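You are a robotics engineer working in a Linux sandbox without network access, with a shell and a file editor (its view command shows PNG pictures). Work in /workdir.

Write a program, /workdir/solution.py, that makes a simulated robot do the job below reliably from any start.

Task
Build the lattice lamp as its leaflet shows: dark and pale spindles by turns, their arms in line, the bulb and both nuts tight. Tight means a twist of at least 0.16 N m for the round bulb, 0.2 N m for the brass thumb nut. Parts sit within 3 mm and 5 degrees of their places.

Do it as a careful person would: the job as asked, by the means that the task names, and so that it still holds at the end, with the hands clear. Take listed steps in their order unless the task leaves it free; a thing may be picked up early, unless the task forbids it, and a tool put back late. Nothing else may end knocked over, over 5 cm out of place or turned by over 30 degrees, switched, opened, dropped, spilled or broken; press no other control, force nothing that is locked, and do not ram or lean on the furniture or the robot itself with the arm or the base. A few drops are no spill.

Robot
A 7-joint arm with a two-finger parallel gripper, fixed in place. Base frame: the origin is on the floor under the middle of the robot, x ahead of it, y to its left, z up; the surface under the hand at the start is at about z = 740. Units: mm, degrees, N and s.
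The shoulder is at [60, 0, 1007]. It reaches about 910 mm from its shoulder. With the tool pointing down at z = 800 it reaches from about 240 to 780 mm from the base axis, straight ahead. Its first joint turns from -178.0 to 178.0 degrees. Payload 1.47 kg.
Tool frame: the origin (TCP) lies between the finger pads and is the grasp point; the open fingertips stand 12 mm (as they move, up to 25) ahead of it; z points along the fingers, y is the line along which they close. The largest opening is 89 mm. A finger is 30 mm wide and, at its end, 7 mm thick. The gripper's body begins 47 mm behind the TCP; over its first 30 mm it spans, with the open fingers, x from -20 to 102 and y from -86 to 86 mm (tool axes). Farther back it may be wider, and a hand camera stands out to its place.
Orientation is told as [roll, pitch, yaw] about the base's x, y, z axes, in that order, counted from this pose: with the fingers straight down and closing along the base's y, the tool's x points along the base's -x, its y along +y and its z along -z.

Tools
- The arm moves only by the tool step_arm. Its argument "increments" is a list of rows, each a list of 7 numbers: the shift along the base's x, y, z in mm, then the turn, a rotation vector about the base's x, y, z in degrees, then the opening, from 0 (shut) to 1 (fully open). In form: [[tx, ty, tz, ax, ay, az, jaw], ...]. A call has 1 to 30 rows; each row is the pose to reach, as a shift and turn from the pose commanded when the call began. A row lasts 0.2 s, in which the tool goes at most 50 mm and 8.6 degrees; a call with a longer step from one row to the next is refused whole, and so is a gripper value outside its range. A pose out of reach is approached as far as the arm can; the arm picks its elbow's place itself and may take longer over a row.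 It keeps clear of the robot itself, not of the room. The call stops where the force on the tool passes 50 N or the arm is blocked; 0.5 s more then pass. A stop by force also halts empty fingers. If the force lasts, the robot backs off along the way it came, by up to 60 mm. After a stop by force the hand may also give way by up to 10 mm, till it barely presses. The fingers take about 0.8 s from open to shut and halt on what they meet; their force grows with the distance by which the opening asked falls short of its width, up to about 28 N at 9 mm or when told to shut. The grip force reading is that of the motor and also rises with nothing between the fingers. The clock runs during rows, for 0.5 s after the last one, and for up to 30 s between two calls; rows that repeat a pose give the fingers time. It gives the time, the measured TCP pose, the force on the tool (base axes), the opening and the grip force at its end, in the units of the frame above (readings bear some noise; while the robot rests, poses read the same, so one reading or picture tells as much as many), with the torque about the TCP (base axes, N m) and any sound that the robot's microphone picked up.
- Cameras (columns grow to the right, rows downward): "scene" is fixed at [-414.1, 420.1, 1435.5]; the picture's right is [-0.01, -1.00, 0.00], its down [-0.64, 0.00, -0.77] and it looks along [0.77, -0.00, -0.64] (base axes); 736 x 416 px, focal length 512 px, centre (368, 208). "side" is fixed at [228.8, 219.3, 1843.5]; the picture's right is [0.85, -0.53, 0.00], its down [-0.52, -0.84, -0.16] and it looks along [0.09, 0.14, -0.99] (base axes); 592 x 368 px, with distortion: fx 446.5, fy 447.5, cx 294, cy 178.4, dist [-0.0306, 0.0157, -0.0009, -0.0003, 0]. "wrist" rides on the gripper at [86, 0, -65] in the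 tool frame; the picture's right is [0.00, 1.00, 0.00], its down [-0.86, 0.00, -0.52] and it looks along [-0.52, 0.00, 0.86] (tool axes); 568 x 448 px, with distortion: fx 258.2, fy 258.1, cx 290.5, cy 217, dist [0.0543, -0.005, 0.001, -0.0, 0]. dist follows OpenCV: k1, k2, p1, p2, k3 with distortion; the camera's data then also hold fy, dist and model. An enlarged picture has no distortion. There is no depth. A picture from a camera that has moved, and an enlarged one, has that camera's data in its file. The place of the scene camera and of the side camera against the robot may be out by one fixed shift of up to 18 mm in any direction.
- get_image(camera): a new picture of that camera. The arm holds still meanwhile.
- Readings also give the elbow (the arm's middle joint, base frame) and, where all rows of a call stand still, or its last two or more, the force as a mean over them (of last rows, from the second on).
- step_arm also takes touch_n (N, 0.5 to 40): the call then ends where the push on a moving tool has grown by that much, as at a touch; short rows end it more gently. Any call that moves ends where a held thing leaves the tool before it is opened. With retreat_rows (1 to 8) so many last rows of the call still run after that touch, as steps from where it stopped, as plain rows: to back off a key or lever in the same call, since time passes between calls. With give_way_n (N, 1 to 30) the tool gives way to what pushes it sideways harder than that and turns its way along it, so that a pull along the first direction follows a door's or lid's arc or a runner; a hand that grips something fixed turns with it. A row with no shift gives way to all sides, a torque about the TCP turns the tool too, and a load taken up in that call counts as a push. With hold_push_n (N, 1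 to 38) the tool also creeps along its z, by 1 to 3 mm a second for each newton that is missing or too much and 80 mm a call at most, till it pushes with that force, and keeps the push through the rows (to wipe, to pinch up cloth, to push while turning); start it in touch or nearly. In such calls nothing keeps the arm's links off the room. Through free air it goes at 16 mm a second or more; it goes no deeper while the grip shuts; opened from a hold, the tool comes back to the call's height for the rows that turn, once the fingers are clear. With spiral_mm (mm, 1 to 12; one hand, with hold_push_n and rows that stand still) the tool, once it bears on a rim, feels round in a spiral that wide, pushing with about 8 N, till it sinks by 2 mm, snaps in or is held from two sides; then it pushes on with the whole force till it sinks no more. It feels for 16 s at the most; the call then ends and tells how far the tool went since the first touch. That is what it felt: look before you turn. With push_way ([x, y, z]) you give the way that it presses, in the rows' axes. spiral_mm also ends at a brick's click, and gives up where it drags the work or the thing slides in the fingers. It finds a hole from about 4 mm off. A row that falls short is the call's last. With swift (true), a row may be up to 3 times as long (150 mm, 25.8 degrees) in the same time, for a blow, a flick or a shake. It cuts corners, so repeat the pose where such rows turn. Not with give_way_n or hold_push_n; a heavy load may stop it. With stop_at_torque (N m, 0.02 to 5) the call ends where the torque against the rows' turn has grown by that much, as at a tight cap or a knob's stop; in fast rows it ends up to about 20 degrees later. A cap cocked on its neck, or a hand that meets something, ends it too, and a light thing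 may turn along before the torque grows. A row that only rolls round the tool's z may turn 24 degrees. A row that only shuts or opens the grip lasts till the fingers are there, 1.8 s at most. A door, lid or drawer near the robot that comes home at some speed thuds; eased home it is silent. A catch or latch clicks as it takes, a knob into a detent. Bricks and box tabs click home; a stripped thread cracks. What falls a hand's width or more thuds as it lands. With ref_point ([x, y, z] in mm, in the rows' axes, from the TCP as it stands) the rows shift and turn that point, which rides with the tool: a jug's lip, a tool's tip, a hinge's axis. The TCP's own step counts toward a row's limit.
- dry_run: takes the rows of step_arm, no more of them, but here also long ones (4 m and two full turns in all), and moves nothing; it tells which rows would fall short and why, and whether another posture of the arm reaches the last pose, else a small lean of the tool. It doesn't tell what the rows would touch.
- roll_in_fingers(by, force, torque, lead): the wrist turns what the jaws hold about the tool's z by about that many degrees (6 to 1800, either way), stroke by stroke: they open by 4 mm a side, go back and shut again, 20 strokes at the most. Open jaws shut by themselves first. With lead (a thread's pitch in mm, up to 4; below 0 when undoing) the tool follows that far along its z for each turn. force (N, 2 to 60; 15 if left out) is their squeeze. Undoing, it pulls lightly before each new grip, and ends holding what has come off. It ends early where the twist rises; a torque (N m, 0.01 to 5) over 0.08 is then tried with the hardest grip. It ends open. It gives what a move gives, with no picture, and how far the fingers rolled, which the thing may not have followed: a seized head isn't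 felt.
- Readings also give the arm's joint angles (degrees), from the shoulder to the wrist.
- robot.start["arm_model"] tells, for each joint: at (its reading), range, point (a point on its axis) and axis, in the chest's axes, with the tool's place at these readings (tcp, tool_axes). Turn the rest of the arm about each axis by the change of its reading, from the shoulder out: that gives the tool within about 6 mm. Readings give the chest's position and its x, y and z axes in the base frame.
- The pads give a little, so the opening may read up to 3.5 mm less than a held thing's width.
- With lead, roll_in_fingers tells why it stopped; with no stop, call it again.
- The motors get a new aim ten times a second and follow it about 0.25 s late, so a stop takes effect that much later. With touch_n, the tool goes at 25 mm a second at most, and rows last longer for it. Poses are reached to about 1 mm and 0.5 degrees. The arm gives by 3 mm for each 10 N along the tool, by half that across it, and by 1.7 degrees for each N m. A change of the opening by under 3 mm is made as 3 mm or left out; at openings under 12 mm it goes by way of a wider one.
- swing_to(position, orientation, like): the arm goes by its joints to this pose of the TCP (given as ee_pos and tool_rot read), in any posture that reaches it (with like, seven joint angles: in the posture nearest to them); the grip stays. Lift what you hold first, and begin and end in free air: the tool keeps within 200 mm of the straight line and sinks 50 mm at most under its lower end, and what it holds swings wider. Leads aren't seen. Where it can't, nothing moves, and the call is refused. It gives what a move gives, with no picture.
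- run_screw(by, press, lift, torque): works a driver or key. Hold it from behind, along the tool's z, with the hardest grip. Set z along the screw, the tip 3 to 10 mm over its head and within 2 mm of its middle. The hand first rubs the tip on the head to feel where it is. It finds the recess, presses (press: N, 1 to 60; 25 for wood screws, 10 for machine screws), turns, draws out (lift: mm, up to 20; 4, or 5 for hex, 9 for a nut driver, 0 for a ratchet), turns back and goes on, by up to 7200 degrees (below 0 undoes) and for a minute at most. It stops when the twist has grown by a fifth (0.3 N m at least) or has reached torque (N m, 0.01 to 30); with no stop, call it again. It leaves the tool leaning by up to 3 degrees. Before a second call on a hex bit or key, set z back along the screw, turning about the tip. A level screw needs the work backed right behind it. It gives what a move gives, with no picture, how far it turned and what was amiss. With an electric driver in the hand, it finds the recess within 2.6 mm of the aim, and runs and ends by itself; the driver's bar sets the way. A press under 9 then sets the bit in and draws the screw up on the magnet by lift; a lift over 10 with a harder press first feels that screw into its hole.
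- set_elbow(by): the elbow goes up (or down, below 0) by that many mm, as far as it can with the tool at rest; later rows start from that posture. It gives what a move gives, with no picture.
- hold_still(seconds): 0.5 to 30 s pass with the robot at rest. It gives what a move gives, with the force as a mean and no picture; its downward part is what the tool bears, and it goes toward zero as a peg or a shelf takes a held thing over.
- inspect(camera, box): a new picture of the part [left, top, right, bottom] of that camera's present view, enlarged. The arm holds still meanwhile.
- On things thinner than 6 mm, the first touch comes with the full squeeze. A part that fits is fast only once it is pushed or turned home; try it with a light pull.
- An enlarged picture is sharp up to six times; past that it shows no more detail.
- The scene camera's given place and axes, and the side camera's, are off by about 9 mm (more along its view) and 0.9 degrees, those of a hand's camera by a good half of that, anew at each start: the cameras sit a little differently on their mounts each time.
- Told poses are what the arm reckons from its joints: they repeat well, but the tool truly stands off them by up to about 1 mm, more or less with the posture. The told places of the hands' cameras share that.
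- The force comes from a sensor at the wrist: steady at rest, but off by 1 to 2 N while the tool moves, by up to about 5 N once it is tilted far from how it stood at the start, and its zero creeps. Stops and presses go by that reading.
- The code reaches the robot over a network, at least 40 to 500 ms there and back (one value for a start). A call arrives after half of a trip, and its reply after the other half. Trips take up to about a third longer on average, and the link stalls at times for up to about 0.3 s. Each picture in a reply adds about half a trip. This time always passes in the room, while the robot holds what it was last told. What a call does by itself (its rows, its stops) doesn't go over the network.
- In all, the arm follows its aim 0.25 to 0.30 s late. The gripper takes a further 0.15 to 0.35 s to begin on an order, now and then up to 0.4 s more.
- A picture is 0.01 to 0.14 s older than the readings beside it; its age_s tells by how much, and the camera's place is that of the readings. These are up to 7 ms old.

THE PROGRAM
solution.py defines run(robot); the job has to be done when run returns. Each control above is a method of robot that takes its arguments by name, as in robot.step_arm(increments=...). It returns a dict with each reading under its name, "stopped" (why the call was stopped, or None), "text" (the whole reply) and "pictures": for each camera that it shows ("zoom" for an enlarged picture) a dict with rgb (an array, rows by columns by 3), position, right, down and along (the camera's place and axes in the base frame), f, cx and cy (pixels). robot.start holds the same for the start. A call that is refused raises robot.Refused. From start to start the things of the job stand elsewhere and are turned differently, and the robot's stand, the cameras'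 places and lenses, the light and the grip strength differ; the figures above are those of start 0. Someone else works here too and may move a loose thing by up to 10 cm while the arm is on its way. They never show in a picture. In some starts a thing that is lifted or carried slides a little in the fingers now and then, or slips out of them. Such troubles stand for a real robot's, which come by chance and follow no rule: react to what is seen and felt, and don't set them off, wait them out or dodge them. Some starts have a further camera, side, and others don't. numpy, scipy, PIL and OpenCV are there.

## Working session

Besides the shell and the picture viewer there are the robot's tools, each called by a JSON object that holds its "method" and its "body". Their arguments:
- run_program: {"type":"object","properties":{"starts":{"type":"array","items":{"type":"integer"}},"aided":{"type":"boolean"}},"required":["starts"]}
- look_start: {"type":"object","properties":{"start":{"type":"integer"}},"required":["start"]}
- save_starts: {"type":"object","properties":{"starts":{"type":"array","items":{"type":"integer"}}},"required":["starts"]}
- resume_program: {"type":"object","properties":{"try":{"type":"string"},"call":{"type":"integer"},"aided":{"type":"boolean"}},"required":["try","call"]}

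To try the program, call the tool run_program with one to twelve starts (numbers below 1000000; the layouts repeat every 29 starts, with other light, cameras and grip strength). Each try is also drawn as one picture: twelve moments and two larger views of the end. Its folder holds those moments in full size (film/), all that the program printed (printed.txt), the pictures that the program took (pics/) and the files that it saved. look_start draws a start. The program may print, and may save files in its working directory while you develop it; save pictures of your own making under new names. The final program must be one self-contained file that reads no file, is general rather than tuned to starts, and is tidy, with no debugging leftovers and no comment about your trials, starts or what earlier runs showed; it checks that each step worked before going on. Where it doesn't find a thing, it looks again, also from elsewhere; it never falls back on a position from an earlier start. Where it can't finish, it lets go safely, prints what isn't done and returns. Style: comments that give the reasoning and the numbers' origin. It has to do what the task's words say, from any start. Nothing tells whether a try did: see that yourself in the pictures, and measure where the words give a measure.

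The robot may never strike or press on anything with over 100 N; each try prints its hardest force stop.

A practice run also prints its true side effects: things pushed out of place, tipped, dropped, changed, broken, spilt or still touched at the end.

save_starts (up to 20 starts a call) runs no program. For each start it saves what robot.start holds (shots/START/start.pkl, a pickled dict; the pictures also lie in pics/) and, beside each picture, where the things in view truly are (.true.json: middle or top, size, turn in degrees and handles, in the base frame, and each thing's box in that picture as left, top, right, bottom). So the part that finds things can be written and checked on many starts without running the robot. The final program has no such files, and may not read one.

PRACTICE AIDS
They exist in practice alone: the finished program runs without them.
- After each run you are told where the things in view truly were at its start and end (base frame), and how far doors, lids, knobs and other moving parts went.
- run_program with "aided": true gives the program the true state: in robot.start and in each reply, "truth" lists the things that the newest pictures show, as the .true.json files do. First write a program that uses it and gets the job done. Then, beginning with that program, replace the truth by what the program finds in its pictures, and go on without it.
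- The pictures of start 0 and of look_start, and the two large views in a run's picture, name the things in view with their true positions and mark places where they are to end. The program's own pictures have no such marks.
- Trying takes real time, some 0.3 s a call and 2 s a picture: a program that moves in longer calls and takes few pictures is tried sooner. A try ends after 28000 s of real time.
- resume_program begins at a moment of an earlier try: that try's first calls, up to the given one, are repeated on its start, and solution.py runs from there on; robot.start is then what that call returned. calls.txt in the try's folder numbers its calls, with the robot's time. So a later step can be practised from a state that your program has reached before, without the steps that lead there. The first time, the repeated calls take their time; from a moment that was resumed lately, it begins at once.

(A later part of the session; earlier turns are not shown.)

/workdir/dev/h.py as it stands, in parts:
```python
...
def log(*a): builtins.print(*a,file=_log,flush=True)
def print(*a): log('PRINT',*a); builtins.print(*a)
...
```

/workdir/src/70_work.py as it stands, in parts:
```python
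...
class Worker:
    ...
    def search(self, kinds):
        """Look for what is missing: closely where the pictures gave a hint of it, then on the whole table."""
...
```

```bash
cd /workdir && L=runs/038_start20/log.txt; grep -n "CHECKPOINT\|PRINT\|judge.*nut\|refit\|lowered\|in hand" $L | awk -F: '$1>0' | sed -n '/left nut/,$p' | cut -c1-170 | head -90
```

```text
630:CHECKPOINT 641 BUILD left nut t 1105.4
645:in hand 658 0.92/213 0.92/213 0.92/212 0.92/212 0.92/213 [0.0, 0.0, 0.0, -0.0, -0.0, -0.0]  
646:refit plinth 0.64/12 [-0.1, -0.3, -0.0, 0.0, -0.0, 0.0]
650:lowered [0.1, -0.3, 1.0] calls 3
654:lowered [0.5, -0.2, 1.0] calls 2
672:judge 676 left nut True 0.97/310 [-2.4, 0.4, 0.1, 0.0, -0.0, -0.0] 
673:CHECKPOINT 676 BUILD right nut t 1335.1
688:in hand 693 0.82/211 0.82/211 0.84/211 0.84/212 0.82/211 [-0.0, 0.0, 0.0, -0.0, 0.0, -0.0]  
689:refit plinth 0.57/169 [-2.8, 2.9, 0.1, -0.0, 0.0, 0.2]
693:lowered [0.2, -0.3, 1.8] calls 3
697:lowered [-0.1, -0.9, 1.8] calls 2
701:lowered [0.1, -1.0, 1.9] calls 2
705:lowered [0.3, -0.7, 1.7] calls 2
709:lowered [0.2, -1.0, 1.8] calls 2
715:judge 714 right nut False 0.96/287 [0.3, -0.6, 0.3, -0.1, 0.0, -0.0] 
716:PRINT right nut: the part is not seen to sit right
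717:CHECKPOINT 714 RECOVER right nut t 1416.2
727:refit plinth 0.63/2231 [0.0, -1.1, -0.1, -0.0, 0.0, 0.4]
728:judge 731 right nut False 0.77/309 [0.4, 0.1, 0.8, -0.0, 0.0, 0.0] 
745:CHECKPOINT 755 BUILD right nut t 1486.4
777:judge 776 right nut False 0.94/305 [1.0, -0.5, 1.7, 0.0, 0.0, 0.0] 
778:PRINT right nut: the part is not seen to sit right
779:CHECKPOINT 776 RECOVER right nut t 1817.5
789:refit plinth 0.67/2196 [0.1, -0.5, -0.1, -0.0, 0.0, 0.2]
790:judge 793 right nut False 0.77/310 [0.5, 0.3, 0.9, -0.0, 0.0, 0.0] 
805:CHECKPOINT 815 BUILD right nut t 1886.8
837:judge 836 right nut False 0.94/307 [-1.0, -0.7, 1.9, 0.0, 0.0, -0.0] 
838:PRINT right nut: the part is not seen to sit right
839:CHECKPOINT 836 RECOVER right nut t 2220.2
849:refit plinth 0.68/2147 [0.0, -0.4, 0.0, 0.0, 0.0, 0.1]
850:judge 853 right nut False 0.76/312 [-0.5, 0.1, 0.8, -0.0, -0.0, -0.0] 
865:CHECKPOINT 875 BUILD right nut t 2290.0
897:judge 896 right nut False 0.95/305 [-0.0, -1.1, 1.9, 0.0, 0.0, -0.0] 
898:PRINT right nut: the part is not seen to sit right
899:CHECKPOINT 896 RECOVER right nut t 2622.1
909:refit plinth 0.67/2193 [0.0, -0.2, 0.0, 0.0, 0.0, 0.1]
910:judge 913 right nut False 0.75/311 [-0.2, -0.4, 0.7, 0.0, 0.0, -0.0] 
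925:CHECKPOINT 935 BUILD right nut t 2691.5
957:judge 956 right nut False 0.95/307 [-0.4, -1.0, 1.4, 0.0, 0.0, -0.0] 
958:PRINT right nut: the part is not seen to sit right
959:CHECKPOINT 956 RECOVER right nut t 3027.1
969:refit plinth 0.68/2194 [0.1, -0.2, 0.0, 0.0, 0.0, 0.0]
970:judge 973 right nut False 0.78/311 [-0.3, -0.4, 0.7, 0.0, -0.0, -0.0] 
986:CHECKPOINT 996 BUILD right nut t 3097.1
1018:judge 1017 right nut False 0.92/317 [0.5, -0.6, 4.8, 0.0, 0.0, 0.0] 
1019:PRINT right nut: the part is not seen to sit right
1020:CHECKPOINT 1017 RECOVER right nut t 3427.5
1031:refit plinth 0.68/2198 [0.0, -0.1, 0.0, 0.0, 0.0, 0.0]
1032:judge 1035 right nut False 0.78/314 [0.2, -0.2, 4.0, 0.0, 0.0, 0.0] 
1047:CHECKPOINT 1057 BUILD right nut t 3496.8
1063:judge 1070 right nut True 0.94/320 [0.2, -0.0, -0.1, -0.1, -0.0, 0.0] 
1072:CHECKPOINT 1085 BUILD panel t 3632.1
1100:refit plinth 0.71/420 [-0.3, -1.3, 0.0, -0.0, 0.0, -0.0]
1114:PRINT panel: an end of the panel is caught
1122:lowered [0.5, -0.5, 0.5] calls 3
1133:refit plinth 0.71/422 [0.2, -0.2, -0.0, -0.0, 0.0, 0.0]
1166:CHECKPOINT 1216 end t 3833.3
1168:PRINT undone []
```

```bash
cd /workdir && cat src/30_vision.py | sed -n 130,307p; cat src/20_models.py | sed -n 1,70p
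```

```text
        if blur not in self._soft:
            level = np.linalg.norm(self.field, axis=2, keepdims=True) + (1.5 * self.grain) ** 2
            self._soft = dict(list(self._soft.items())[-2:])        # each takes 2 MB
            self._soft[blur] = cv2.GaussianBlur(self.field / level, (0, 0), blur) * float(np.sqrt(1 + blur * blur / 1.5))
        return self._soft[blur]

    def colour(self, name):
        """For each pixel the chance that it shows this material."""
        if self._colours is None:
            tone = self.tone - self.camera.table_tone
            odds = {key: np.exp(-.5 * (((tone - np.float32(mean)) / np.float32(spread)) ** 2).sum(axis=2))
                    for key, (mean, spread) in TONES.items()}
            total = sum(odds.values()) + .005
            self._colours = {key: (255 * value / total).astype(np.uint8) for key, value in odds.items()}
        return self._colours[name] / np.float32(255)

    def unhidden(self):
        """1 for the pixels that show the room, 0 for the fingers and the empty border."""
        mask = np.zeros(self.rgb.shape[:2], np.float32)
        mask[int(self.low[1]):int(self.high[1]), int(self.low[0]):int(self.high[0])] = 1
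        for box in finger_boxes(self.opening, 3.):
            corners = self.project(apply(self.tool @ box.at, box.skin(999.)))[0]
            cv2.fillConvexPoly(mask, cv2.convexHull(corners.astype(np.int32)), 0)
        return mask


def doubled(normal):
    return np.c_[normal[:, 0] ** 2 - normal[:, 1] ** 2, 2 * normal[:, 0] * normal[:, 1]]


def equations(view, thing, others, slack):
    """Linear equations that tie the thing's and the camera's small motions to the edges seen."""
    X, normal = view.outline(thing.shape, thing.pose, others)
    if len(X) < 6:
        return None
    offset, strength, sigma = view.nearest_edges(X, normal, slack)
    local = apply(inverse(view.pose), X)
    gain = view.f / local[:, 2:] * np.c_[normal, -(normal * local[:, :2]).sum(axis=1) / local[:, 2]]
    world = gain @ view.pose[:3, :3].T
    of_thing = np.c_[world, np.cross(X - thing.centre, world)]
    of_camera = -np.c_[gain, np.cross(local, gain)]
    # Neighbouring points share their errors, so a point counts as 2 px of noise.
    weight = strength / (1 + (offset / sigma) ** 2) ** 2 / np.maximum(sigma, 2.) ** 2
    return of_thing, of_camera, offset, weight


def moved(thing, step):
    """The thing's pose after a shift and a turn about its centre, in base axes."""
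    return shift(*thing.centre) @ twist(step) @ shift(*-thing.centre) @ thing.pose


def doubt(spreads, frame=np.eye(4)):
    """Inverse covariance from three spreads in mm and three in degrees along a frame's axes."""
    axes = np.kron(np.eye(2), frame[:3, :3])
    return axes @ np.diag(1 / np.r_[spreads[:3], np.radians(spreads[3:])] ** 2) @ axes.T


def fit(thing, views, others, stiffness, slacks=(3., 2., 1.2, .7, .4, .3)):
    """Move the thing onto its edges; stiffness tells how firmly it is held to where it was."""
    total = np.zeros(6)
    for slack in slacks:
        H, g = stiffness.copy(), -stiffness @ total
        for view in views:
            rows = equations(view, thing, others, slack)
            if rows:
                J, _, offset, weight = rows
                H += (J.T * weight) @ J
                g += (J.T * weight) @ offset
        step = np.linalg.solve(H, g)
        thing.pose = moved(thing, step)
        total += step


def align(view, landmarks, things):
    """The tool stands off its told pose by a millimetre or so, differently in each posture.  This
    moves the view onto things that are known, so that pictures from several sides agree."""
    stiffness, total = doubt([1.5, 1.5, 1.5, .2, .2, .2]), np.zeros(6)
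    for slack in (3., 2., 1.2, .7, .4, .3):
        H, g = stiffness.copy(), -stiffness @ total
        for thing in landmarks:
            rows = equations(view, thing, [other for other in things if other is not thing], slack)
            if rows:
                _, J, offset, weight = rows
                H += (J.T * weight) @ J
                g += (J.T * weight) @ offset
        step = np.linalg.solve(H, g)
        view.tool = view.pose @ twist(step) @ inverse(view.pose) @ view.tool
        total += step


def match(thing, views, others):
    """The share of the thing's visible edges that the pictures bear out, and their number."""
    hits = count = 0
    for view in views:
        X, normal = view.outline(thing.shape, thing.pose, others)
        if len(X) >= 6:
            offset, strength, sigma = view.nearest_edges(X, normal, .5)
            hits += (strength * np.exp(-.5 * (offset / sigma) ** 2)).sum()
            count += len(X)
    return hits / max(count, 1), count


def evidence(thing, views, others, most=np.inf):
    """Unlike the share, this gains nothing from a pose that hides edges; chance bears out up to 0.4 of them."""
    share, count = match(thing, views, others)
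    return (share - .42) * min(count, most)


def best_of(thing, poses, shifts, views, others, blur):
    """Give the thing that one of the poses, with one of the shifts, which lies best on the edges."""
    scores = np.zeros((len(poses), len(shifts)))
    for k, pose in enumerate(poses):
        count = 0
        for view in views:
            X, normal = view.outline(thing.shape, pose, others, gap=5.)
            if len(X) >= 6:
                uv, depth = view.project(X + shifts[:, None])
                field = sample(view.soft(min(blur * view.f / depth.mean(), 8.)), uv)
                scores[k] += (field * doubled(normal)).sum(axis=(1, 2))
                count += len(X)
        scores[k] /= np.sqrt(count + 20)        # in units of what chance would give
    k, j = np.unravel_index(scores.argmax(), scores.shape)
    thing.pose = shift(*shifts[j]) @ poses[k]


def grid(reach, step):
    """Level shifts within a square."""
    ticks = np.arange(-round(reach / step), round(reach / step) + 1) * step
    return np.array([[x, y, 0.] for x in ticks for y in ticks])


def finger_sightings(views):
    return [(Thing('fingers', view.tool, finger_outline(view.opening)), [view], (), doubt([.01] * 6)) for view in views]


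class Camera:
    """Where the hand camera is told to sit on the tool, and how it truly sits against that."""

    def __init__(self, picture, tool):
        told = shift(*picture['position'])
        told[:3, :3] = Rotation.from_matrix(np.array([picture['right'], picture['down'], picture['along']]).T).as_matrix()
        self.mount = inverse(tool) @ told
        self.f, self.middle = picture['f'], np.array([picture['cx'], picture['cy']])
        self.size = np.array(picture['rgb'].shape[1::-1])
        self.error = np.eye(4)
        self.table_tone = np.array([5.05, .03, .12], np.float32)    # the beige top in average light

    def balance(self, views):
        """Take the table's tone in this light: the commonest one near the usual."""
        tones = np.vstack([view.tone[::6, ::6].reshape(-1, 3) for view in views])
        for width in (1.6, 1.3, 1., .8, .7, .7):
            near = (np.abs(tones - self.table_tone) < width * np.array([.3, .04, .05])).all(axis=1)
            if near.any():
                self.table_tone = np.median(tones[near], axis=0)

    def calibrate(self, sightings, slacks):
        """Fit the error together with things' poses; a sighting is (thing, views, others, stiffness)."""
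        size = 6 + 6 * len(sightings)
        prior = np.zeros((size, size))
        prior[:6, :6] = doubt([5, 5, 5, .6, .6, .6])      # the mount's stated scatter
        for k, sighting in enumerate(sightings, 1):
            prior[6 * k:6 * k + 6, 6 * k:6 * k + 6] = sighting[3]
        total = np.r_[untwist(self.error), np.zeros(size - 6)]
        for slack in slacks:
            H, g = prior.copy(), -prior @ total
            for k, (thing, views, others, _) in enumerate(sightings, 1):
                index = np.r_[0:6, 6 * k:6 * k + 6]
                for view in views:
                    rows = equations(view, thing, others, slack)
                    if rows:
                        J, weight = np.c_[rows[1], rows[0]], rows[3]
                        H[np.ix_(index, index)] += (J.T * weight) @ J
                        g[index] += (J.T * weight) @ rows[2]
            step = np.linalg.solve(H, g)
            total += step
            self.error = self.error @ twist(step[:6])
            for k, sighting in enumerate(sightings, 1):
                sighting[0].pose = moved(sighting[0], step[6 * k:6 * k + 6])


# ---------------------------------------------------------------------------
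# The kit and the hand, as measured in enlarged pictures.  A thing's origin is the middle of
# its foot, with z up as it stands and x along its length.
# ---------------------------------------------------------------------------
TABLE = 740.
ROW, PITCH, ROD_X, ROD_TOP = -42.5, 36., 103., 210.     # the lattice, in the plinth's frame
BAR_TOP, POST_LENGTH, TENON = 42., 62., 9.
SLOT_Y, SLOT_FLOOR, SLOT_TOP, STAND_FLOOR = -14.5, 24., 40.6, 12.
SOCKET_Y, SOCKET_TOP, HOLDER_FLOOR, BULB_WAIST = 40., 72.5, 5.4, 56.6
RACK_HOLES, PEGS = (-96, -48, 0, 48, 96), (-87, -29, 29, 87)


def mirrored(half, middle):
    return [(r, middle - z) for r, z in half[::-1]] + [(r, middle + z) for r, z in half]


def block(length, width, low, high, colour, x=0., y=0.):
    return Box((x - length / 2, x + length / 2), (y - width / 2, y + width / 2), (low, high), colour=colour)


def spindle(colour):
    half = [(6.65, 7.6), (4.8, 11.2), (7.6, 16.35), (8.1, 19.25), (6.25, 22.6), (4.1, 26.3), (8.4, 27.8), (8.4, 31),
            (4.95, 31), (4.95, 38.2), (3.75, 40)]
    arm = [(3.75, 8.75), (3.3, 11.1), (4.9, 13.7), (4.9, 15), (2.9, 17.4)]
    return Shape(Lathe(mirrored(half, 40), colour=colour), block(17.5, 17.5, 32.4, 47.6, colour),
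                 *[Lathe(arm, shift(z=40) @ turn('y', side), colour) for side in (90, -90)])


def rail(height, *more):
    return Shape(block(240, 28, 0, height, 'dark'), *[Rim(5.4, shift(x, 0, height)) for x in (ROD_X, -ROD_X)], *more)


SHAPES = {
    'plinth': Shape(
        block(269, 144.4, 0, 22, 'dark'), block(240, 28, 22, BAR_TOP, 'dark', y=ROW),
        *[block(196.4, 3.7, 22, SLOT_TOP, 'dark', y=SLOT_Y + side) for side in (5.1, -5.1)],
        *[Rim(5.5, shift(k * PITCH, ROW, BAR_TOP)) for k in range(-2, 3)],
        *[Lathe([(3.8, BAR_TOP), (3.8, ROD_TOP - 2), (2.7, ROD_TOP)], shift(x, ROW), 'brass') for x in (ROD_X, -ROD_X)],
        Lathe([(19.9, 22), (19.9, 24), (12.9, 30), (12.9, SOCKET_TOP)], shift(0, SOCKET_Y), 'brass'),
        Rim(8.6, shift(0, SOCKET_Y, SOCKET_TOP))),
    'dark spindle': spindle('dark'),
    'pale spindle': spindle('pale'),
    'post': Shape(
        Lathe(mirrored([(11.95, 1), (11.25, 3.1), (9.5, 5.05), (10.55, 8.5), (11.6, 13), (10.3, 17.45), (9, 20.95),
                        (11.9, 24), (11.9, 31)], 31), colour='dark'),
        Rim(5.5, shift(z=62)), Rim(5.5, turn('x', 180))),
    'nut': Shape(Lathe([(11.6, 0), (13, 1.5), (13, 13.6), (3, 24.7)], colour='brass')),
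    'middle rail': rail(20, *[Rim(6, shift(k * PITCH, 0, 20)) for k in range(-2, 3)]),
    'top rail': rail(16, *[block(length, 10.3, low, high, 'pale', x=24 * k) for k in range(-2, 3)
                           for length, low, high in ((22, 16, 22.6), (14, 22.6, 29), (5, 29, 35))]),
    'bulb': Shape(Lathe([(2.8, 0), (5.3, 2), (6.1, 4), (6.8, 4), (6.8, 19), (8.25, 19), (13.6, 33), (21.1, 45.2),
                         (22.8, BULB_WAIST), (18.9, 68.4), (8.3, 76.8)], colour='white')),
    'panel': Shape(block(179.6, 3, 0, 149.5, 'amber')),
    'stand': Shape(block(200, 60, 0, STAND_FLOOR, 'beech'), *[block(200, 7, STAND_FLOOR, 34, 'beech', y=y) for y in (7, -7)]),
    'holder': Shape(block(70, 60, 0, 21, 'beech'), Rim(7.4, shift(z=21))),
    'rack': Shape(block(250, 60, 0, 20, 'beech'), *[Rim(5.5, shift(x, 0, 20)) for x in RACK_HOLES]),
    'pegs': Shape(block(230, 59, 0, 12, 'beech'), *[Lathe([(3, 12), (3, 30)], shift(x), 'beech') for x in PEGS]),
    'leaflet': Shape(Box((-210, 210), (0, 3), (0, 297), turn('x', -28), 'white')),
}
PARTS = {'top rail': 1, 'middle rail': 1, 'panel': 1, 'bulb': 1, 'nut': 2, 'post': 4, 'dark spindle': 5, 'pale spindle': 5}
KIT = {'leaflet': 1, 'rack': 2, 'pegs': 1, 'holder': 1, **PARTS}


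def fingertip(opening):
    """How far the tips stand ahead of the TCP: they swing on 55 mm links."""
    return np.sqrt(55. ** 2 - (opening / 2 - 9.) ** 2) - 30.
```

```bash
cd /workdir && L=runs/038_start20/log.txt; sed -n '644,672p;686,716p' $L | cut -c1-260
```

```text
  #656 22x[66.5,338.2,122.3,-0.1,-0.2,4.5,0] -> [385.7,-115.9,989.9] F[0,0.1,-0.6] T[-0.01,0,0.01] w25.6 j[-34,-26,13,138,6,68,61] 
in hand 658 0.92/213 0.92/213 0.92/212 0.92/212 0.92/213 [0.0, 0.0, 0.0, -0.0, -0.0, -0.0]  
refit plinth 0.64/12 [-0.1, -0.3, -0.0, 0.0, -0.0, 0.0]
  #659 1x[-0.2,-0.4,-0,0,0.1,0,0] -> [385.7,-116.2,989.9] F[0.1,-0.1,-0.7] T[0.01,0.02,0.01] w25.6  
  #660 2x[0,0,-10,0,0,0,0]{'touch_n': 8.0} -> [385.2,-116.4,979.2] F[-0.1,0.2,-0.7] T[-0.02,0,0.01] w25.6  
  #661 5x[0,0,-6,0,0,0,0]{'touch_n': 9.0} -> [385.4,-116.8,976.9] F[-2.6,0.8,6] T[0.02,0.1,0.01] w25.6  
lowered [0.1, -0.3, 1.0] calls 3
  #662 3x[-0.1,-0.2,6,-0.1,-0.3,-0.1,0] -> [385.5,-116.5,980] F[-0.3,0,-0.4] T[-0.01,-0.05,0.01] w25.6  
  #663 1x[-0.5,0.4,0.1,0.1,0.3,0.1,0] -> [384.6,-116.1,979.5] F[-0.2,0,-0.8] T[0,-0.03,0] w25.6  
  #664 5x[0,0,-6.1,0,0,0,0]{'touch_n': 9.0} -> [385.3,-116.6,976.9] F[-1.5,0.1,5.5] T[0.05,0.03,0.02] w25.6  
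lowered [0.5, -0.2, 1.0] calls 2
  #665 roll_in_fingers{'by': 360,'force': 15,'torque': 0.27999999999999997,'lead': 1.25} -> [385,-116.5,975.7] F[-0.2,-0.1,-0.2] T[0.02,-0.02,0.01] w38.4  
    TEXT fingers rolled: 360.0 | strokes: 4
  #666 roll_in_fingers{'by': 360,'force': 15,'torque': 0.27999999999999997,'lead': 1.25} -> [383.3,-116.2,974.9] F[0,0.1,0] T[-0.02,0,0.01] w38.4  
    TEXT fingers rolled: 360.0 | strokes: 4
  #667 roll_in_fingers{'by': 360,'force': 15,'torque': 0.27999999999999997,'lead': 1.25} -> [382.3,-116.5,973.5] F[-0.5,0.2,-0.3] T[-0.03,-0.06,0.01] w38.4  
    TEXT fingers rolled: 360.0 | strokes: 4
  #668 roll_in_fingers{'by': 360,'force': 15,'torque': 0.27999999999999997,'lead': 1.25} -> [382.5,-115.3,973] F[-0.6,0.3,-0.1] T[-0.04,-0.09,0.01] w38.4  
    TEXT fingers rolled: 360.0 | strokes: 4
  #669 roll_in_fingers{'by': 360,'force': 15,'torque': 0.27999999999999997,'lead': 1.25} -> [381.4,-115.7,971.9] F[-0.6,0.2,-0.2] T[-0.03,-0.08,0] w38.4  
    TEXT fingers rolled: 360.0 | strokes: 4
  #670 roll_in_fingers{'by': 360,'force': 15,'torque': 0.27999999999999997,'lead': 1.25} -> [381.6,-116.2,971.9] F[-0.5,0.4,-0.3] T[-0.06,-0.07,0.01] w38.4  
    TEXT fingers rolled: 360.0 | strokes: 4
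  #671 roll_in_fingers{'by': 360,'force': 15,'torque': 0.27999999999999997,'lead': 1.25} -> [381.4,-115.7,971.9] F[-0.6,0.3,-0.5] T[-0.04,-0.08,0.01] w38.4  the twist at the wrist rose to the torque asked for
    TEXT fingers rolled: 1.0 | strokes: 2 | stopped: the twist at the wrist rose to the torque asked for
  #672 1x[0,0,0,0,0,0,0.4] -> [381.4,-115.8,972] F[-0.9,0.1,-0.4] T[-0.02,-0.12,0.01] w35.3  
  #673 3x[0,0,15,0,0,0,0.4] -> [381.5,-116,986.9] F[-0.7,0.1,-0.7] T[-0.02,-0.11,0.01] w35.3  
  #674 3x[0,0,35,0,0,0,0.4] -> [381.2,-115.5,1021.6] F[-0.2,0.6,-0.3] T[-0.08,-0.02,0.01] w35.3  
judge 676 left nut True 0.97/310 [-2.4, 0.4, 0.1, 0.0, -0.0, -0.0] 
  #690 2x[-0.6,-0.4,49.9,0.1,0.1,-0,0] -> [402.8,-449.7,867.6] F[-0.5,0.2,-1.6] T[-0.02,-0.07,0] w25.6  
  #691 11x[-2.1,128.7,122.3,-0.1,-0.1,4.6,0] -> [401.2,-320.9,988.8] F[-0.4,-0.1,-1.2] T[0.02,-0.06,0] w25.6 j[-72,-1,28,114,0,67,57] 
in hand 693 0.82/211 0.82/211 0.84/211 0.84/212 0.82/211 [-0.0, 0.0, 0.0, -0.0, 0.0, -0.0]  
refit plinth 0.57/169 [-2.8, 2.9, 0.1, -0.0, 0.0, 0.2]
  #694 1x[-2.3,2.9,-0.4,0,-0,0.1,0] -> [399.2,-318.1,989.2] F[-0.5,0,-0.9] T[0.01,-0.07,0] w25.6  
  #695 2x[0,0,-9.2,0,0,0,0]{'touch_n': 8.0} -> [398.8,-318.2,979.4] F[-0.8,-0.3,-0.8] T[0.04,-0.12,0] w25.6  
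  #696 5x[0,0,-6,0,0,0,0]{'touch_n': 9.0} -> [399.3,-318.6,977.5] F[-2,1.8,4.7] T[0,-0.03,0] w25.6  
lowered [0.2, -0.3, 1.8] calls 3
  #697 4x[0.3,-0.2,6.8,-0.1,0.1,-0,0] -> [398.8,-318.6,980.6] F[-0.4,0,-1.2] T[0.01,-0.05,0] w25.6  
  #698 1x[-0.6,0.7,0.1,0.1,-0.1,0,0] -> [398.3,-318,980.2] F[-0.4,0,-1] T[0.01,-0.05,0] w25.6  
  #699 5x[0,0,-6.9,-0,-0,-0,0]{'touch_n': 9.0} -> [398.7,-318.7,977.5] F[-1.9,1.8,4.3] T[-0.01,-0.01,0] w25.6  
lowered [-0.1, -0.9, 1.8] calls 2
  #700 4x[-0,-0.8,6.8,-0.1,0.1,-0,0] -> [398.5,-318.4,980.3] F[-0.6,0.2,-1.5] T[-0.03,-0.08,0] w25.6  
  #701 1x[-0.4,1.3,-0.2,0.1,-0.1,0,0] -> [397.9,-317.9,980.1] F[-0.6,-0.1,-1.2] T[0.01,-0.09,0] w25.6  
  #702 5x[0,0,-6.6,-0,-0,-0,0]{'touch_n': 9.0} -> [398.5,-318.3,977.6] F[-2.7,0.8,4.4] T[-0.02,0,-0.01] w25.6  
lowered [0.1, -1.0, 1.9] calls 2
  #703 4x[0.2,-0.9,6.9,-0.2,0.1,-0.1,0] -> [398,-318.2,980.4] F[-0.3,0.1,-1.4] T[-0.02,-0.05,0] w25.6  
  #704 1x[-0.7,1.1,-0.2,0.2,-0.1,0.1,0] -> [397.2,-317.4,980.2] F[-0.3,0.2,-1.5] T[-0.02,-0.03,0] w25.6  
  #705 5x[0,0,-6.7,0,0,0,0]{'touch_n': 9.0} -> [398.1,-317.8,977.4] F[-2.4,1.4,4.8] T[0.05,-0.09,0] w25.6  
lowered [0.3, -0.7, 1.7] calls 2
  #706 4x[0.3,-0.6,6.7,-0.1,-0,-0,0] -> [397.6,-317.7,980.2] F[-0.4,-0.2,-1.1] T[0.03,-0.06,0] w25.6  
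  #707 1x[-0.8,0.9,-0.2,0.1,0,0,0] -> [397,-317.3,980.1] F[-0.7,0.4,-1] T[-0.06,-0.11,0] w25.6  
  #708 5x[0,0,-6.5,-0,0,-0,0]{'touch_n': 9.0} -> [397.5,-317.8,977.5] F[-2.2,1.8,4.8] T[-0.01,-0.05,0.01] w25.6  
lowered [0.2, -1.0, 1.8] calls 2
  #709 roll_in_fingers{'by': 360,'force': 15,'torque': 0.27999999999999997,'lead': 1.25} -> [399.7,-320.7,991.5] F[-0.5,0.2,-0.2] T[-0.03,-0.08,0] w0.0  the grip shut on nothing
    TEXT fingers rolled: 270.0 | strokes: 3 | stopped: the grip shut on nothing
  #710 1x[0,0,0,0,0,0,0.4] -> [399.6,-320.7,991.4] F[-0.1,0.1,-0.6] T[-0.01,-0.02,0] w35.9  
  #711 3x[0,0,15,0,0,0,0.4] -> [399.3,-320.5,1006.2] F[-0.3,0.3,-0.9] T[-0.05,-0.05,0] w35.9  
  #712 3x[0,0,35,0,0,0,0.4] -> [399.3,-319.7,1041.3] F[-0.6,0.1,-0.8] T[-0.02,-0.09,0] w35.9  
judge 714 right nut False 0.96/287 [0.3, -0.6, 0.3, -0.1, 0.0, -0.0] 
PRINT right nut: the part is not seen to sit right
```

```bash
cd /workdir && L=runs/038_start21/log.txt; grep -n "CHECKPOINT\|PRINT\|judge.*nut\|refit\|lowered\|in hand" $L | sed -n '/left nut/,$p' | cut -c1-150 | head -40; cat dev/t35.py; cat dev/res.py
```

```text
701:CHECKPOINT 715 BUILD left nut t 1326.8
716:in hand 732 0.89/216 0.89/216 0.89/219 0.89/219 0.89/216 [0.0, -0.0, 0.0, -0.0, -0.0, -0.0]  
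717:refit plinth 0.80/8 [0.2, -0.1, 0.0, 0.0, 0.0, -0.0]
721:lowered [0.1, -0.3, 1.2] calls 3
725:lowered [1.0, 0.0, 1.0] calls 2
743:judge 750 left nut False 0.98/304 [0.2, 0.5, 0.9, -0.0, -0.0, 0.0] 
744:PRINT left nut: the part is not seen to sit right
745:CHECKPOINT 750 RECOVER left nut t 1562.0
756:refit plinth 0.66/2271 [0.0, -0.2, 0.1, 0.0, 0.0, 0.0]
757:judge 768 left nut False 0.82/320 [0.1, 0.5, 0.4, -0.0, 0.0, 0.0] 
773:CHECKPOINT 791 BUILD left nut t 1637.2
785:judge 802 left nut False 0.96/334 [-0.6, -1.0, 3.0, 0.0, -0.0, -0.0] 
786:PRINT left nut: the part is not seen to sit right
787:CHECKPOINT 802 RECOVER left nut t 1665.1
799:refit plinth 0.68/2270 [-0.0, -0.1, -0.0, -0.0, 0.0, 0.1]
800:judge 821 left nut True 0.80/319 [0.1, 0.3, 0.4, -0.0, 0.0, 0.0] 
817:CHECKPOINT 845 BUILD right nut t 1743.4
834:in hand 864 0.85/219 0.85/219 0.88/218 0.87/218 0.85/219 [-0.0, 0.0, -0.0, -0.0, -0.0, 0.0]  
835:refit plinth 0.65/154 [-0.2, 0.8, 0.0, -0.0, 0.0, 0.0]
839:lowered [0.6, 0.2, 1.3] calls 3
843:lowered [0.7, -0.1, 1.2] calls 2
861:judge 882 right nut True 0.97/332 [0.4, 0.1, 0.4, 0.0, 0.0, 0.0] 
870:CHECKPOINT 897 BUILD panel t 2063.9
898:refit plinth 0.66/387 [0.4, -0.8, 0.1, -0.0, -0.0, 0.0]
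953:CHECKPOINT 1011 end t 2277.0
955:PRINT undone []
# the TCP during the rolls on the threads
import sys,re,glob,numpy as np
for d in sorted(sum((glob.glob(f'/workdir/runs/{r}_*') for r in sys.argv[1:]),[])):
    t=open(d+'/log.txt').read()
    for m in re.finditer(r'BUILD (left nut|right nut|bulb) t.*?(?=CHECKPOINT)',t,re.S):
        L=m[0].split('\n'); k=[i for i,l in enumerate(L) if 'roll_in' in l]
        if not k: continue
        pos=lambda l:np.array(eval(re.search(r'-> (\[.*?\])',l)[1])); p0=pos([l for l in L[:k[0]] if '->' in l][-1]); P=np.array([pos(L[i]) for i in k])-p0
        print(d[-2:],m[1][0],len(re.findall('lowered',m[0])),'xy',' '.join(f'{np.hypot(*p[:2]):.1f}' for p in P),'| z',' '.join(f'{p[2]:.0f}' for p in P),re.findall(r'rolled: (\d+)',m[0])[-1])
# short account of runs: prints, hitches, calls
import sys,re,glob
for d in sorted(glob.glob(f'/workdir/runs/{sys.argv[1]}_*')):
    t=open(d+'/log.txt').read()
    print('==',d[-12:],'; '.join(l[6:] for l in t.split('\n') if l.startswith(('PRINT','FAIL ','PUSHED'))), '| panel looks',t.count('sight panel'),'| last',re.findall(r'sight panel (.*)',t)[-1:] )
```

```bash
cd /workdir && cat > dev/t36.py <<'EOF'
# the push when the nut is set on the rod, in radial / tangential parts; the drift in the rolls
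import sys,re,glob,numpy as np
for d in sorted(sum((glob.glob(f'/workdir/runs/{r}_*') for r in sys.argv[1:]),[])):
    try: t=open(d+'/log.txt').read()
    except: continue
    for m in re.finditer(r'BUILD (left nut|right nut) t.*?(?=CHECKPOINT)',t,re.S):
        L=m[0].split('\n'); k=[i for i,l in enumerate(L) if l.startswith('lowered')]; R=[i for i,l in enumerate(L) if 'roll_in' in l]
        if not k or not R: continue
        pos=lambda l:np.array(eval(re.search(r'-> (\[.*?\])',l)[1])); F=lambda l:np.array(eval(re.search(r' F(\[.*?\])',l)[1]))
        p=pos(L[k[0]-1]); r=p[:2]-[60,0]; r/=np.linalg.norm(r); M=np.array([r,[-r[1],r[0]]])
        f=[(M@(F(L[i-1])-F(L[i-2]))[:2]).round(1).tolist() for i in k]
        print(d[-11:].replace('start',''),m[1][0],round(np.hypot(p[0]-60,p[1])),'z',L[k[0]].split()[3],'push',str(f).replace(' ',''),'drift',' '.join(str((M@(pos(L[i])-p)[:2]).round(1).tolist()).replace(' ','') for i in (R[0],R[-1])),len(R))
EOF
python3 dev/t36.py 029 030 031 034 036 037 038
```

```text
/029_0 l 525 z 1.0] push [[-2.1,-0.2],[-0.7,-1.8]] drift [-0.3,-0.9] [-1.3,-0.7] 7
/029_0 r 506 z 0.9] push [[-2.1,-0.3],[-1.4,-0.0]] drift [0.1,0.0] [-0.1,-0.1] 7
029_19 l 473 z 1.3] push [[-4.6,0.7],[-2.0,-0.3],[-2.4,0.3],[0.3,0.4]] drift [0.2,-2.0] [0.8,-2.2] 7
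029_19 r 564 z 0.8] push [[-1.9,-0.6]] drift [-0.1,-0.5] [-0.4,0.5] 7
/029_4 l 420 z 1.2] push [[-2.7,-0.4],[-1.6,0.3]] drift [-0.2,0.2] [-0.2,0.1] 7
/029_4 r 506 z 0.9] push [[-2.2,0.0],[-1.2,-0.1]] drift [0.5,0.0] [0.5,-0.5] 7
/030_6 l 479 z 0.8] push [[-2.4,-0.2],[-0.6,0.4]] drift [0.0,-0.9] [0.4,-0.8] 7
/030_6 r 506 z 0.9] push [[-1.8,0.1]] drift [0.1,0.5] [0.1,0.2] 7
/030_7 l 455 z 0.9] push [[-2.4,-0.3],[-1.1,0.0]] drift [-0.2,0.5] [0.4,0.7] 7
/030_7 r 481 z 1.0] push [[-3.2,-1.7],[-1.1,-0.2]] drift [-0.3,-0.1] [-0.1,0.4] 7
031_11 l 467 z 1.4] push [[-0.4,0.0]] drift [0.2,1.0] [0.1,0.5] 7
031_11 r 495 z 1.2] push [[-1.9,-0.1]] drift [0.2,-0.3] [0.1,-0.8] 8
031_12 l 386 z 0.8] push [[-2.7,-0.0],[-1.7,-0.1]] drift [-1.0,1.1] [-1.5,0.4] 7
031_12 r 436 z 1.4] push [[-2.6,-0.0],[-0.8,1.0]] drift [0.6,-1.1] [0.6,-2.4] 7
/031_5 l 513 z 2.6] push [[-0.4,0.1],[0.2,-0.8]] drift [-0.7,-1.4] [-1.1,-0.9] 6
/031_5 r 584 z 1.1] push [[-5.1,0.4],[-1.8,0.1]] drift [-0.7,0.5] [-0.6,0.4] 7
/031_9 l 577 z 1.3] push [[-1.9,-0.1]] drift [-0.2,-0.7] [-0.4,-0.5] 7
/031_9 r 610 z 1.1] push [[-1.8,-0.2]] drift [0.3,-0.5] [-0.3,-1.0] 7
034_13 l 486 z 1.1] push [[-2.4,-0.0],[-1.3,0.1]] drift [0.3,0.3] [0.1,-0.0] 7
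034_13 r 509 z 0.9] push [[-1.4,-0.2]] drift [0.2,-0.1] [-0.2,0.5] 7
034_15 l 463 z 1.2] push [[-0.5,-0.2]] drift [0.4,-0.0] [0.1,0.2] 7
034_15 r 496 z 0.8] push [[-0.9,0.1]] drift [0.4,0.6] [-0.0,-0.1] 7
034_17 l 541 z 1.1] push [[-2.3,-0.4],[-1.6,-0.1]] drift [-0.0,-0.3] [-0.4,-0.1] 7
034_17 r 574 z 1.2] push [[-2.2,0.0],[-1.0,-0.2]] drift [-0.0,0.1] [-0.4,0.1] 7
036_38 l 577 z 2.1] push [[-0.4,-1.2]] drift [-0.3,-0.1] [0.1,0.6] 7
036_38 r 610 z 1.2] push [[1.0,-2.3],[-2.7,-1.1],[-0.9,-0.1]] drift [-0.1,-0.6] [0.3,-1.4] 7
036_40 l 467 z 0.7] push [[-1.0,-2.2],[1.0,0.3]] drift [0.1,-0.5] [-0.5,0.4] 7
036_40 r 496 z 1.1] push [[-2.3,0.1],[-1.2,0.3]] drift [0.2,-1.1] [0.3,-0.2] 7
036_45 l 398 z 0.8] push [[-2.5,-0.4],[-1.2,0.3]] drift [0.2,-0.3] [-0.3,-0.2] 7
036_45 r 461 z 1.3] push [[-2.7,-1.9],[-1.1,-0.1]] drift [0.0,-0.1] [-0.3,-0.9] 7
036_47 l 482 z 1.1] push [[-3.1,-2.0],[-0.2,-0.8]] drift [0.1,-1.1] [-0.6,-0.6] 7
036_47 r 480 z 0.9] push [[-1.8,-0.5]] drift [0.2,-0.1] [-0.5,-0.5] 8
037_32 l 410 z 0.8] push [[-2.4,-0.1],[-1.1,-0.2]] drift [-0.0,0.7] [0.3,0.5] 7
037_32 r 467 z 1.2] push [[-2.3,-0.0],[-0.9,-0.5]] drift [-0.2,0.2] [-0.6,-0.4] 7
037_34 l 513 z 1.6] push [[-1.9,-0.0]] drift [0.3,-1.1] [0.2,-0.2] 7
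037_34 r 584 z 0.2] push [[-1.0,0.1]] drift [0.4,0.0] [0.5,1.2] 7
037_36 l 455 z 1.8] push [[-0.5,-0.2]] drift [0.0,-1.0] [0.4,-0.5] 7
037_36 r 481 z 0.8] push [[-2.9,0.3],[0.0,-0.1]] drift [-0.1,0.0] [-0.7,-0.7] 7
037_37 l 448 z 1.1] push [[-1.5,0.0]] drift [-0.1,-0.1] [0.2,-0.1] 8
037_37 r 541 z 1.1] push [[-2.5,0.0],[0.6,0.1]] drift [0.5,0.1] [0.3,0.0] 7
037_58 l 525 z 1.2] push [[-0.1,0.1]] drift [-0.1,-0.8] [-0.0,-0.4] 7
037_58 r 507 z 1.0] push [[-2.7,-0.1],[-1.7,-1.0]] drift [0.2,-0.1] [0.2,-0.3] 7
038_20 l 346 z 1.0] push [[-2.6,-0.3],[-1.3,-0.3]] drift [-0.5,0.1] [-4.1,-0.3] 7
038_20 r 465 z 1.8] push [[-2.3,0.7],[-2.3,0.3],[-2.1,-0.8],[-2.4,-0.6],[-2.1,-0.0]] drift [1.7,-1.3] [1.7,-1.3] 1
038_21 l 397 z 1.2] push [[-3.2,0.0],[-1.3,-0.1]] drift [-0.2,0.9] [-0.1,0.5] 7
038_21 r 490 z 1.3] push [[-2.3,-0.0],[-1.2,0.2]] drift [0.3,-1.5] [-0.3,-1.2] 7
038_22 l 621 z 1.2] push [[-1.5,-1.7],[0.6,0.0]] drift [-0.3,-0.2] [-1.0,-1.0] 7
038_22 r 586 z 1.1] push [[-2.3,-0.2],[-4.7,0.4],[1.7,-0.7]] drift [-0.1,0.6] [-0.1,1.3] 7
038_23 l 466 z 1.0] push [[-3.0,-0.1],[-1.2,-0.2]] drift [0.1,-0.3] [-0.6,-0.3] 7
038_23 r 534 z 1.0] push [[-1.8,-0.1]] drift [0.2,-0.7] [-0.1,-1.0] 7
038_24 l 438 z -0.4] push [[-4.5,0.8],[-0.7,-0.1]] drift [0.5,0.6] [0.0,0.0] 7
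038_24 r 633 z 0.6] push [[-1.1,-0.2]] drift [-0.4,-0.4] [-0.5,-0.3] 7
```

```bash
cd /workdir && L=runs/038_start21/log.txt; sed -n '724,743p;773,785p' $L | cut -c1-230 | sed "s/'by': 360,'force': 15,//"; python3 dev/t35.py 037 038 | grep -v " b "
```

```text
  #738 5x[0,0,-6.4,-0,0,-0,0]{'touch_n': 9.0} -> [445.4,-96.8,976.8] F[-1.1,-0.4,4.9] T[0.16,0.1,0.03] w26.0  
lowered [1.0, 0.0, 1.0] calls 2
  #739 roll_in_fingers{'torque': 0.27999999999999997,'lead': 1.25} -> [445.1,-96.4,977.2] F[0,-0.2,-0.3] T[0.04,-0.01,0.03] w39.2  
    TEXT fingers rolled: 360.0 | strokes: 4
  #740 roll_in_fingers{'torque': 0.27999999999999997,'lead': 1.25} -> [445,-96.7,977.2] F[0,-0.5,0] T[0.11,-0.02,0.03] w39.2  
    TEXT fingers rolled: 360.0 | strokes: 4
  #741 roll_in_fingers{'torque': 0.27999999999999997,'lead': 1.25} -> [444.8,-97.1,977.8] F[-0.3,-0.6,-0.2] T[0.11,-0.05,0.03] w40.0  
    TEXT fingers rolled: 360.0 | strokes: 4
  #742 roll_in_fingers{'torque': 0.27999999999999997,'lead': 1.25} -> [444.9,-97.1,977.4] F[0.1,-0.6,-0.1] T[0.1,0,0.02] w39.2  
    TEXT fingers rolled: 360.0 | strokes: 4
  #743 roll_in_fingers{'torque': 0.27999999999999997,'lead': 1.25} -> [445.2,-96.5,976.7] F[0,-0.5,0] T[0.09,-0.02,0.03] w39.2  
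    TEXT fingers rolled: 360.0 | strokes: 4
  #744 roll_in_fingers{'torque': 0.27999999999999997,'lead': 1.25} -> [445.6,-96.3,977.2] F[0.1,-0.2,-0.3] T[0.06,0,0.03] w40.0  
    TEXT fingers rolled: 360.0 | strokes: 4
  #745 roll_in_fingers{'torque': 0.27999999999999997,'lead': 1.25} -> [445.1,-96.8,991] F[0.1,-0.4,0.8] T[0.09,-0.02,0.03] w0.0  the grip shut on nothing
    TEXT fingers rolled: 27.0 | strokes: 1 | stopped: the grip shut on nothing
  #746 1x[0,0,0,0,0,0,0.4] -> [445.1,-96.7,991] F[0.1,-0.4,-0.2] T[0.09,0,0.02] w36.0  
  #747 3x[0,0,15,0,0,0,0.4] -> [445.1,-96.7,1005.6] F[0,-0.4,-0.1] T[0.08,-0.02,0.03] w36.0  
  #748 3x[0,0,35,0,0,0,0.4] -> [445,-96.8,1041.1] F[0.2,-0.6,-0.1] T[0.11,0.01,0.02] w36.0  
judge 750 left nut False 0.98/304 [0.2, 0.5, 0.9, -0.0, -0.0, 0.0] 
CHECKPOINT 791 BUILD left nut t 1637.2
plan left nut cost 0.7 tilt 0 final True take [445.1, -96.3, 968.4, 179.8, 0.0, -105.1] put [445.0, -96.8, 975.0, 179.8, 0.0, -105.1] 0.1s
  #792 1x[0,0,0,0,0,0,0.4] -> [491.5,-191.8,967.4] F[0.1,0.1,-0.2] T[0,0.01,0.04] w35.5  
  #793 2x[0,0.1,40.9,0.2,0.1,-0.1,0.4] -> [491.4,-191.4,1008.5] F[0.1,-0.3,-0.5] T[0.06,0.01,0.02] w35.5  
  #794 3x[-46.5,95,0,-4.1,-16.3,-4.6,0.4] -> [444.7,-96.8,1007.8] F[0.1,-0.1,0.1] T[0.06,0.02,0.03] w35.5  
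  #795 1x[0,-0,-20,0,-0,-0,0.4] -> [444.8,-95.8,988.6] F[0.2,-0.2,0] T[0.06,0.01,0.04] w35.5  
  #796 5x[0,0,-20,-0,0,0,0.4]{'touch_n': 6.0} -> [444.8,-96.2,968] F[0.3,-0.2,0] T[0.06,0.03,0.03] w35.5  
  #797 roll_in_fingers{'torque': 0.27999999999999997,'lead': 1.25} -> [444.8,-96.7,968.1] F[0.1,0,0] T[0.02,-0.02,0.03] w39.2  the twist at the wrist rose to the torque asked for
    TEXT fingers rolled: 21.0 | strokes: 2 | stopped: the twist at the wrist rose to the torque asked for
  #798 1x[0,0,0,0,0,0,0.4] -> [444.8,-96.7,968.1] F[0.3,-0.2,-0.2] T[0.05,0.01,0.03] w36.0  
  #799 3x[0,0,15,0,0,0,0.4] -> [445,-96.4,983.1] F[0.4,-0.1,-0.1] T[0.04,0.04,0.02] w36.0  
  #800 3x[0,0,35,0,0,0,0.4] -> [444.8,-96.3,1018.1] F[0,-0.1,-0.3] T[0.05,0,0.02] w36.0  
judge 802 left nut False 0.96/334 [-0.6, -1.0, 3.0, 0.0, -0.0, -0.0] 
32 l 2 xy 0.3 0.4 0.3 1.1 0.4 0.4 0.2 | z -1 -2 -2 -4 -6 -7 -7 11
32 r 2 xy 0.3 0.4 0.2 0.7 0.6 1.1 0.9 | z -1 -2 -3 -4 -6 -7 -8 52
34 l 1 xy 1.1 0.9 0.4 0.6 0.7 0.4 0.3 | z -1 -1 -2 -4 -5 -6 -6 35
34 r 1 xy 0.4 0.6 0.9 0.8 1.1 1.3 1.3 | z -1 -3 -4 -5 -7 -8 -7 151
36 l 1 xy 1.0 0.9 0.7 1.1 0.9 0.6 0.6 | z -2 -3 -4 -5 -6 -7 -7 63
36 r 2 xy 0.4 0.4 0.9 0.5 0.8 1.2 1.3 | z -0 -2 -3 -4 -5 -6 -6 40
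37 l 1 xy 0.1 0.4 0.4 0.4 0.6 0.5 0.3 0.2 | z -1 -2 -3 -4 -6 -7 -8 -8 135
37 r 2 xy 0.6 1.0 0.7 0.6 0.9 1.0 0.4 | z -1 -2 -3 -4 -5 -6 -6 214
58 l 1 xy 0.8 1.8 0.8 1.3 1.1 0.6 0.4 | z -2 -3 -4 -5 -6 -8 -8 1
58 r 2 xy 0.9 0.5 1.6 0.7 1.4 1.4 1.0 | z 0 -1 -3 -4 -6 -8 -8 232
20 l 2 xy 0.3 2.0 3.0 3.1 4.0 3.7 4.0 | z -1 -2 -3 -4 -5 -5 -5 1
20 r 5 xy 3.6 | z 14 270
20 r 0 xy 1.4 1.8 1.8 0.7 2.1 2.5 2.6 2.2 2.5 3.4 2.3 | z 0 0 0 1 2 3 3 4 5 6 7 360
20 r 0 xy 1.1 0.9 0.9 0.9 0.5 0.4 0.4 0.2 0.8 0.8 0.3 | z 1 0 1 2 2 2 3 3 4 5 6 360
20 r 0 xy 1.3 1.2 1.0 0.8 1.4 1.3 2.1 0.8 1.0 1.4 1.7 | z 0 0 1 2 4 4 5 6 7 8 8 360
20 r 0 xy 0.2 0.6 0.4 0.2 0.9 0.8 1.4 0.7 1.5 0.9 0.9 | z -0 -0 0 0 1 1 2 3 4 5 6 360
20 r 0 xy 1.0 0.6 0.2 0.4 0.9 0.9 1.0 0.5 0.6 1.6 0.3 | z -0 0 -1 0 2 2 3 4 5 7 5 360
20 r 0 xy 0.5 0.5 0.6 | z -2 -3 -4 293
21 l 2 xy 0.5 0.4 0.7 0.6 0.4 0.5 0.3 | z 0 0 1 1 -0 0 14 27
21 l 0 xy 0.5 | z 0 21
21 r 2 xy 1.4 1.0 1.2 0.7 1.1 1.0 1.1 | z -1 -2 -3 -4 -5 -6 -7 304
22 l 2 xy 0.5 0.7 0.6 0.5 1.0 1.5 1.6 | z -1 -2 -3 -5 -6 -7 -7 10
22 r 3 xy 0.6 0.8 0.2 0.3 0.9 1.0 1.1 | z -2 -2 -3 -5 -6 -7 -7 1
23 l 2 xy 0.8 0.6 1.4 0.7 0.7 1.0 1.0 | z -1 -3 -4 -5 -6 -7 -7 65
23 r 1 xy 0.7 2.1 1.1 1.0 1.3 1.2 1.0 | z -1 -1 -3 -4 -5 -6 -6 47
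24 l 2 xy 0.4 0.4 0.9 0.2 0.0 0.6 0.3 | z -1 -2 -3 -4 -5 -7 -6 46
24 r 1 xy 0.5 0.9 0.5 0.9 0.9 0.4 0.6 | z -2 -4 -5 -6 -8 -10 -10 10
```

```bash
cd /workdir && L=runs/038_start21/log.txt; n=$(grep -n "does not go home" $L | head -1 | cut -d: -f1); sed -n "$((n-26)),$((n+1))p" $L | cut -c1-200; grep -h "touch_n': 12" runs/03[0-8]*/log.txt | grep -c TOUCH
```

```text
  #541 2x[0,0,30,0,0,0,0] -> [421.1,-653,844] F[0,-0.4,-0.7] T[0.06,0,0.03] w18.0  
take 537 0.84/872 [-0.1, 0.2, -0.9, 0.0, 0.0, 0.0]  w 18.0
  #542 2x[0.6,-0,51.7,-0,0,-0.1,0] -> [421.6,-652.8,895.1] F[0.1,-0.6,-0.2] T[0.1,0.03,0.03] w18.0  
  #543 28x[23.7,457.3,105,-0.2,-0.1,-38.7,0] -> [444.2,-195.7,1000.4] F[0.2,-0.5,-0.5] T[0.07,0.03,0.01] w18.0 j[83,41,-115,128,23,61,46] 
  #544 2x[0,0,-54.7,-0,-0,-0,0] -> [445.3,-196.7,945.3] F[-0.1,-0.6,-0.4] T[0.1,0,0.02] w18.0  
  #545 set_elbow{'by': 200} -> [445.5,-196.3,945.2] F[0.2,-0.2,-0.7] T[0.04,0.03,0.02] w18.0  
in hand 547 0.75/384 0.75/384 0.76/421 0.76/421 0.75/384 [0.0, 0.0, 0.0, 0.0, 0.0, -0.0]  
refit middle rail 0.73/64 [0.5, 0.1, 0.0, 0.0, 0.0, -0.2]
  #548 1x[-0.3,0.7,0.2,-0.2,0.4,-0.1,0] -> [445.2,-195.2,945.6] F[0.1,-0.7,-0.4] T[0.1,0.01,0.01] w18.0  
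  #549 5x[0,0,-24.4,0,0,0,0]{'touch_n': 6.0} -> [445.2,-195.3,920.9] F[-0.1,-0.7,-0.6] T[0.1,0,0.03] w18.0  
  #550 6x[0,0,-8.5,0,0,0,0]{'touch_n': 14.0} -> [445.1,-195.8,912.7] F[0.6,-1.2,-0.3] T[0.04,0.01,0.02] w18.0  
  #551 5x[0,0,-6.5,0,0,0,0]{'touch_n': 9.0} -> [445.8,-195.8,911.3] F[-0.2,-0.9,0.4] T[0.06,0.02,0.02] w18.0  stopped in row 5: TOUCH; the commanded pose now lies on the row's line,as far along as the
lowered [0.2, -0.2, 3.1] calls 4
  #552 7x[0,0,34.3,0,0,0,0] -> [445.3,-195.2,945.4] F[0.1,-0.4,-0.5] T[0.06,0.02,0.02] w18.0  
  #553 6x[-0.5,0.6,204.4,0,-0.1,0,0] -> [444.7,-194.6,1149.8] F[-0.1,-1,-0.6] T[0.14,0.01,0.02] w18.0  
  #554 3x[-10.7,5.4,0,20.1,-0.4,0,0] -> [433.4,-189,1149.7] F[-0.1,-0.8,-0.4] T[0.13,-0.02,0.03] w18.0  
  #555 1x[0,0,0,0,0,0,0] -> [433.4,-189.1,1149.6] F[0,-0.7,-0.4] T[0.11,0,0.03] w18.0  
  #556 3x[10.6,-5.8,-0.4,-20.1,0.2,-0.2,0] -> [444.2,-194.8,1148.6] F[-0.3,-0.5,-0.9] T[0.06,-0.03,0.04] w18.0  
  #557 6x[-0,0,-204.4,-0,-0,-0,0] -> [443.4,-194.1,944.5] F[-0.5,-0.8,-0.7] T[0.08,-0.05,0.04] w18.0  
in hand 559 0.74/384 0.74/384 0.76/421 0.76/421 0.74/384 [-0.0, 0.0, 0.0, 0.0, -0.0, -0.0]  
refit middle rail 0.76/68 [-0.2, 0.4, 0.0, 0.0, -0.0, 0.3]
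  #560 1x[0.9,-0.4,-0,0.1,0,0.4,0] -> [445.3,-194.7,944.9] F[0,-0.4,-0.5] T[0.06,0.01,0.03] w18.0  
  #561 5x[0,0,-23.8,-0,-0,-0,0]{'touch_n': 6.0} -> [445.4,-194.7,920.7] F[-0.2,-0.5,-0.6] T[0.07,-0.03,0.04] w18.0  
  #562 6x[0,0,-8.5,-0,-0,-0,0]{'touch_n': 14.0} -> [445.1,-194.9,912] F[0,-0.3,-0.3] T[0.06,0.02,0.02] w18.0  
  #563 5x[0,0,-6.5,-0,-0,-0,0]{'touch_n': 9.0} -> [445.8,-195.1,911.3] F[-0.3,-0.9,0.2] T[0.08,0.01,0.03] w18.0  stopped in row 5: TOUCH; the commanded pose now lies on the row's line,as far along as 
lowered [0.8, -0.1, 3.1] calls 4
PRINT upper spindle 3: the part does not go home
CHECKPOINT 563 RECOVER upper spindle 3 t 1057.7
0
```

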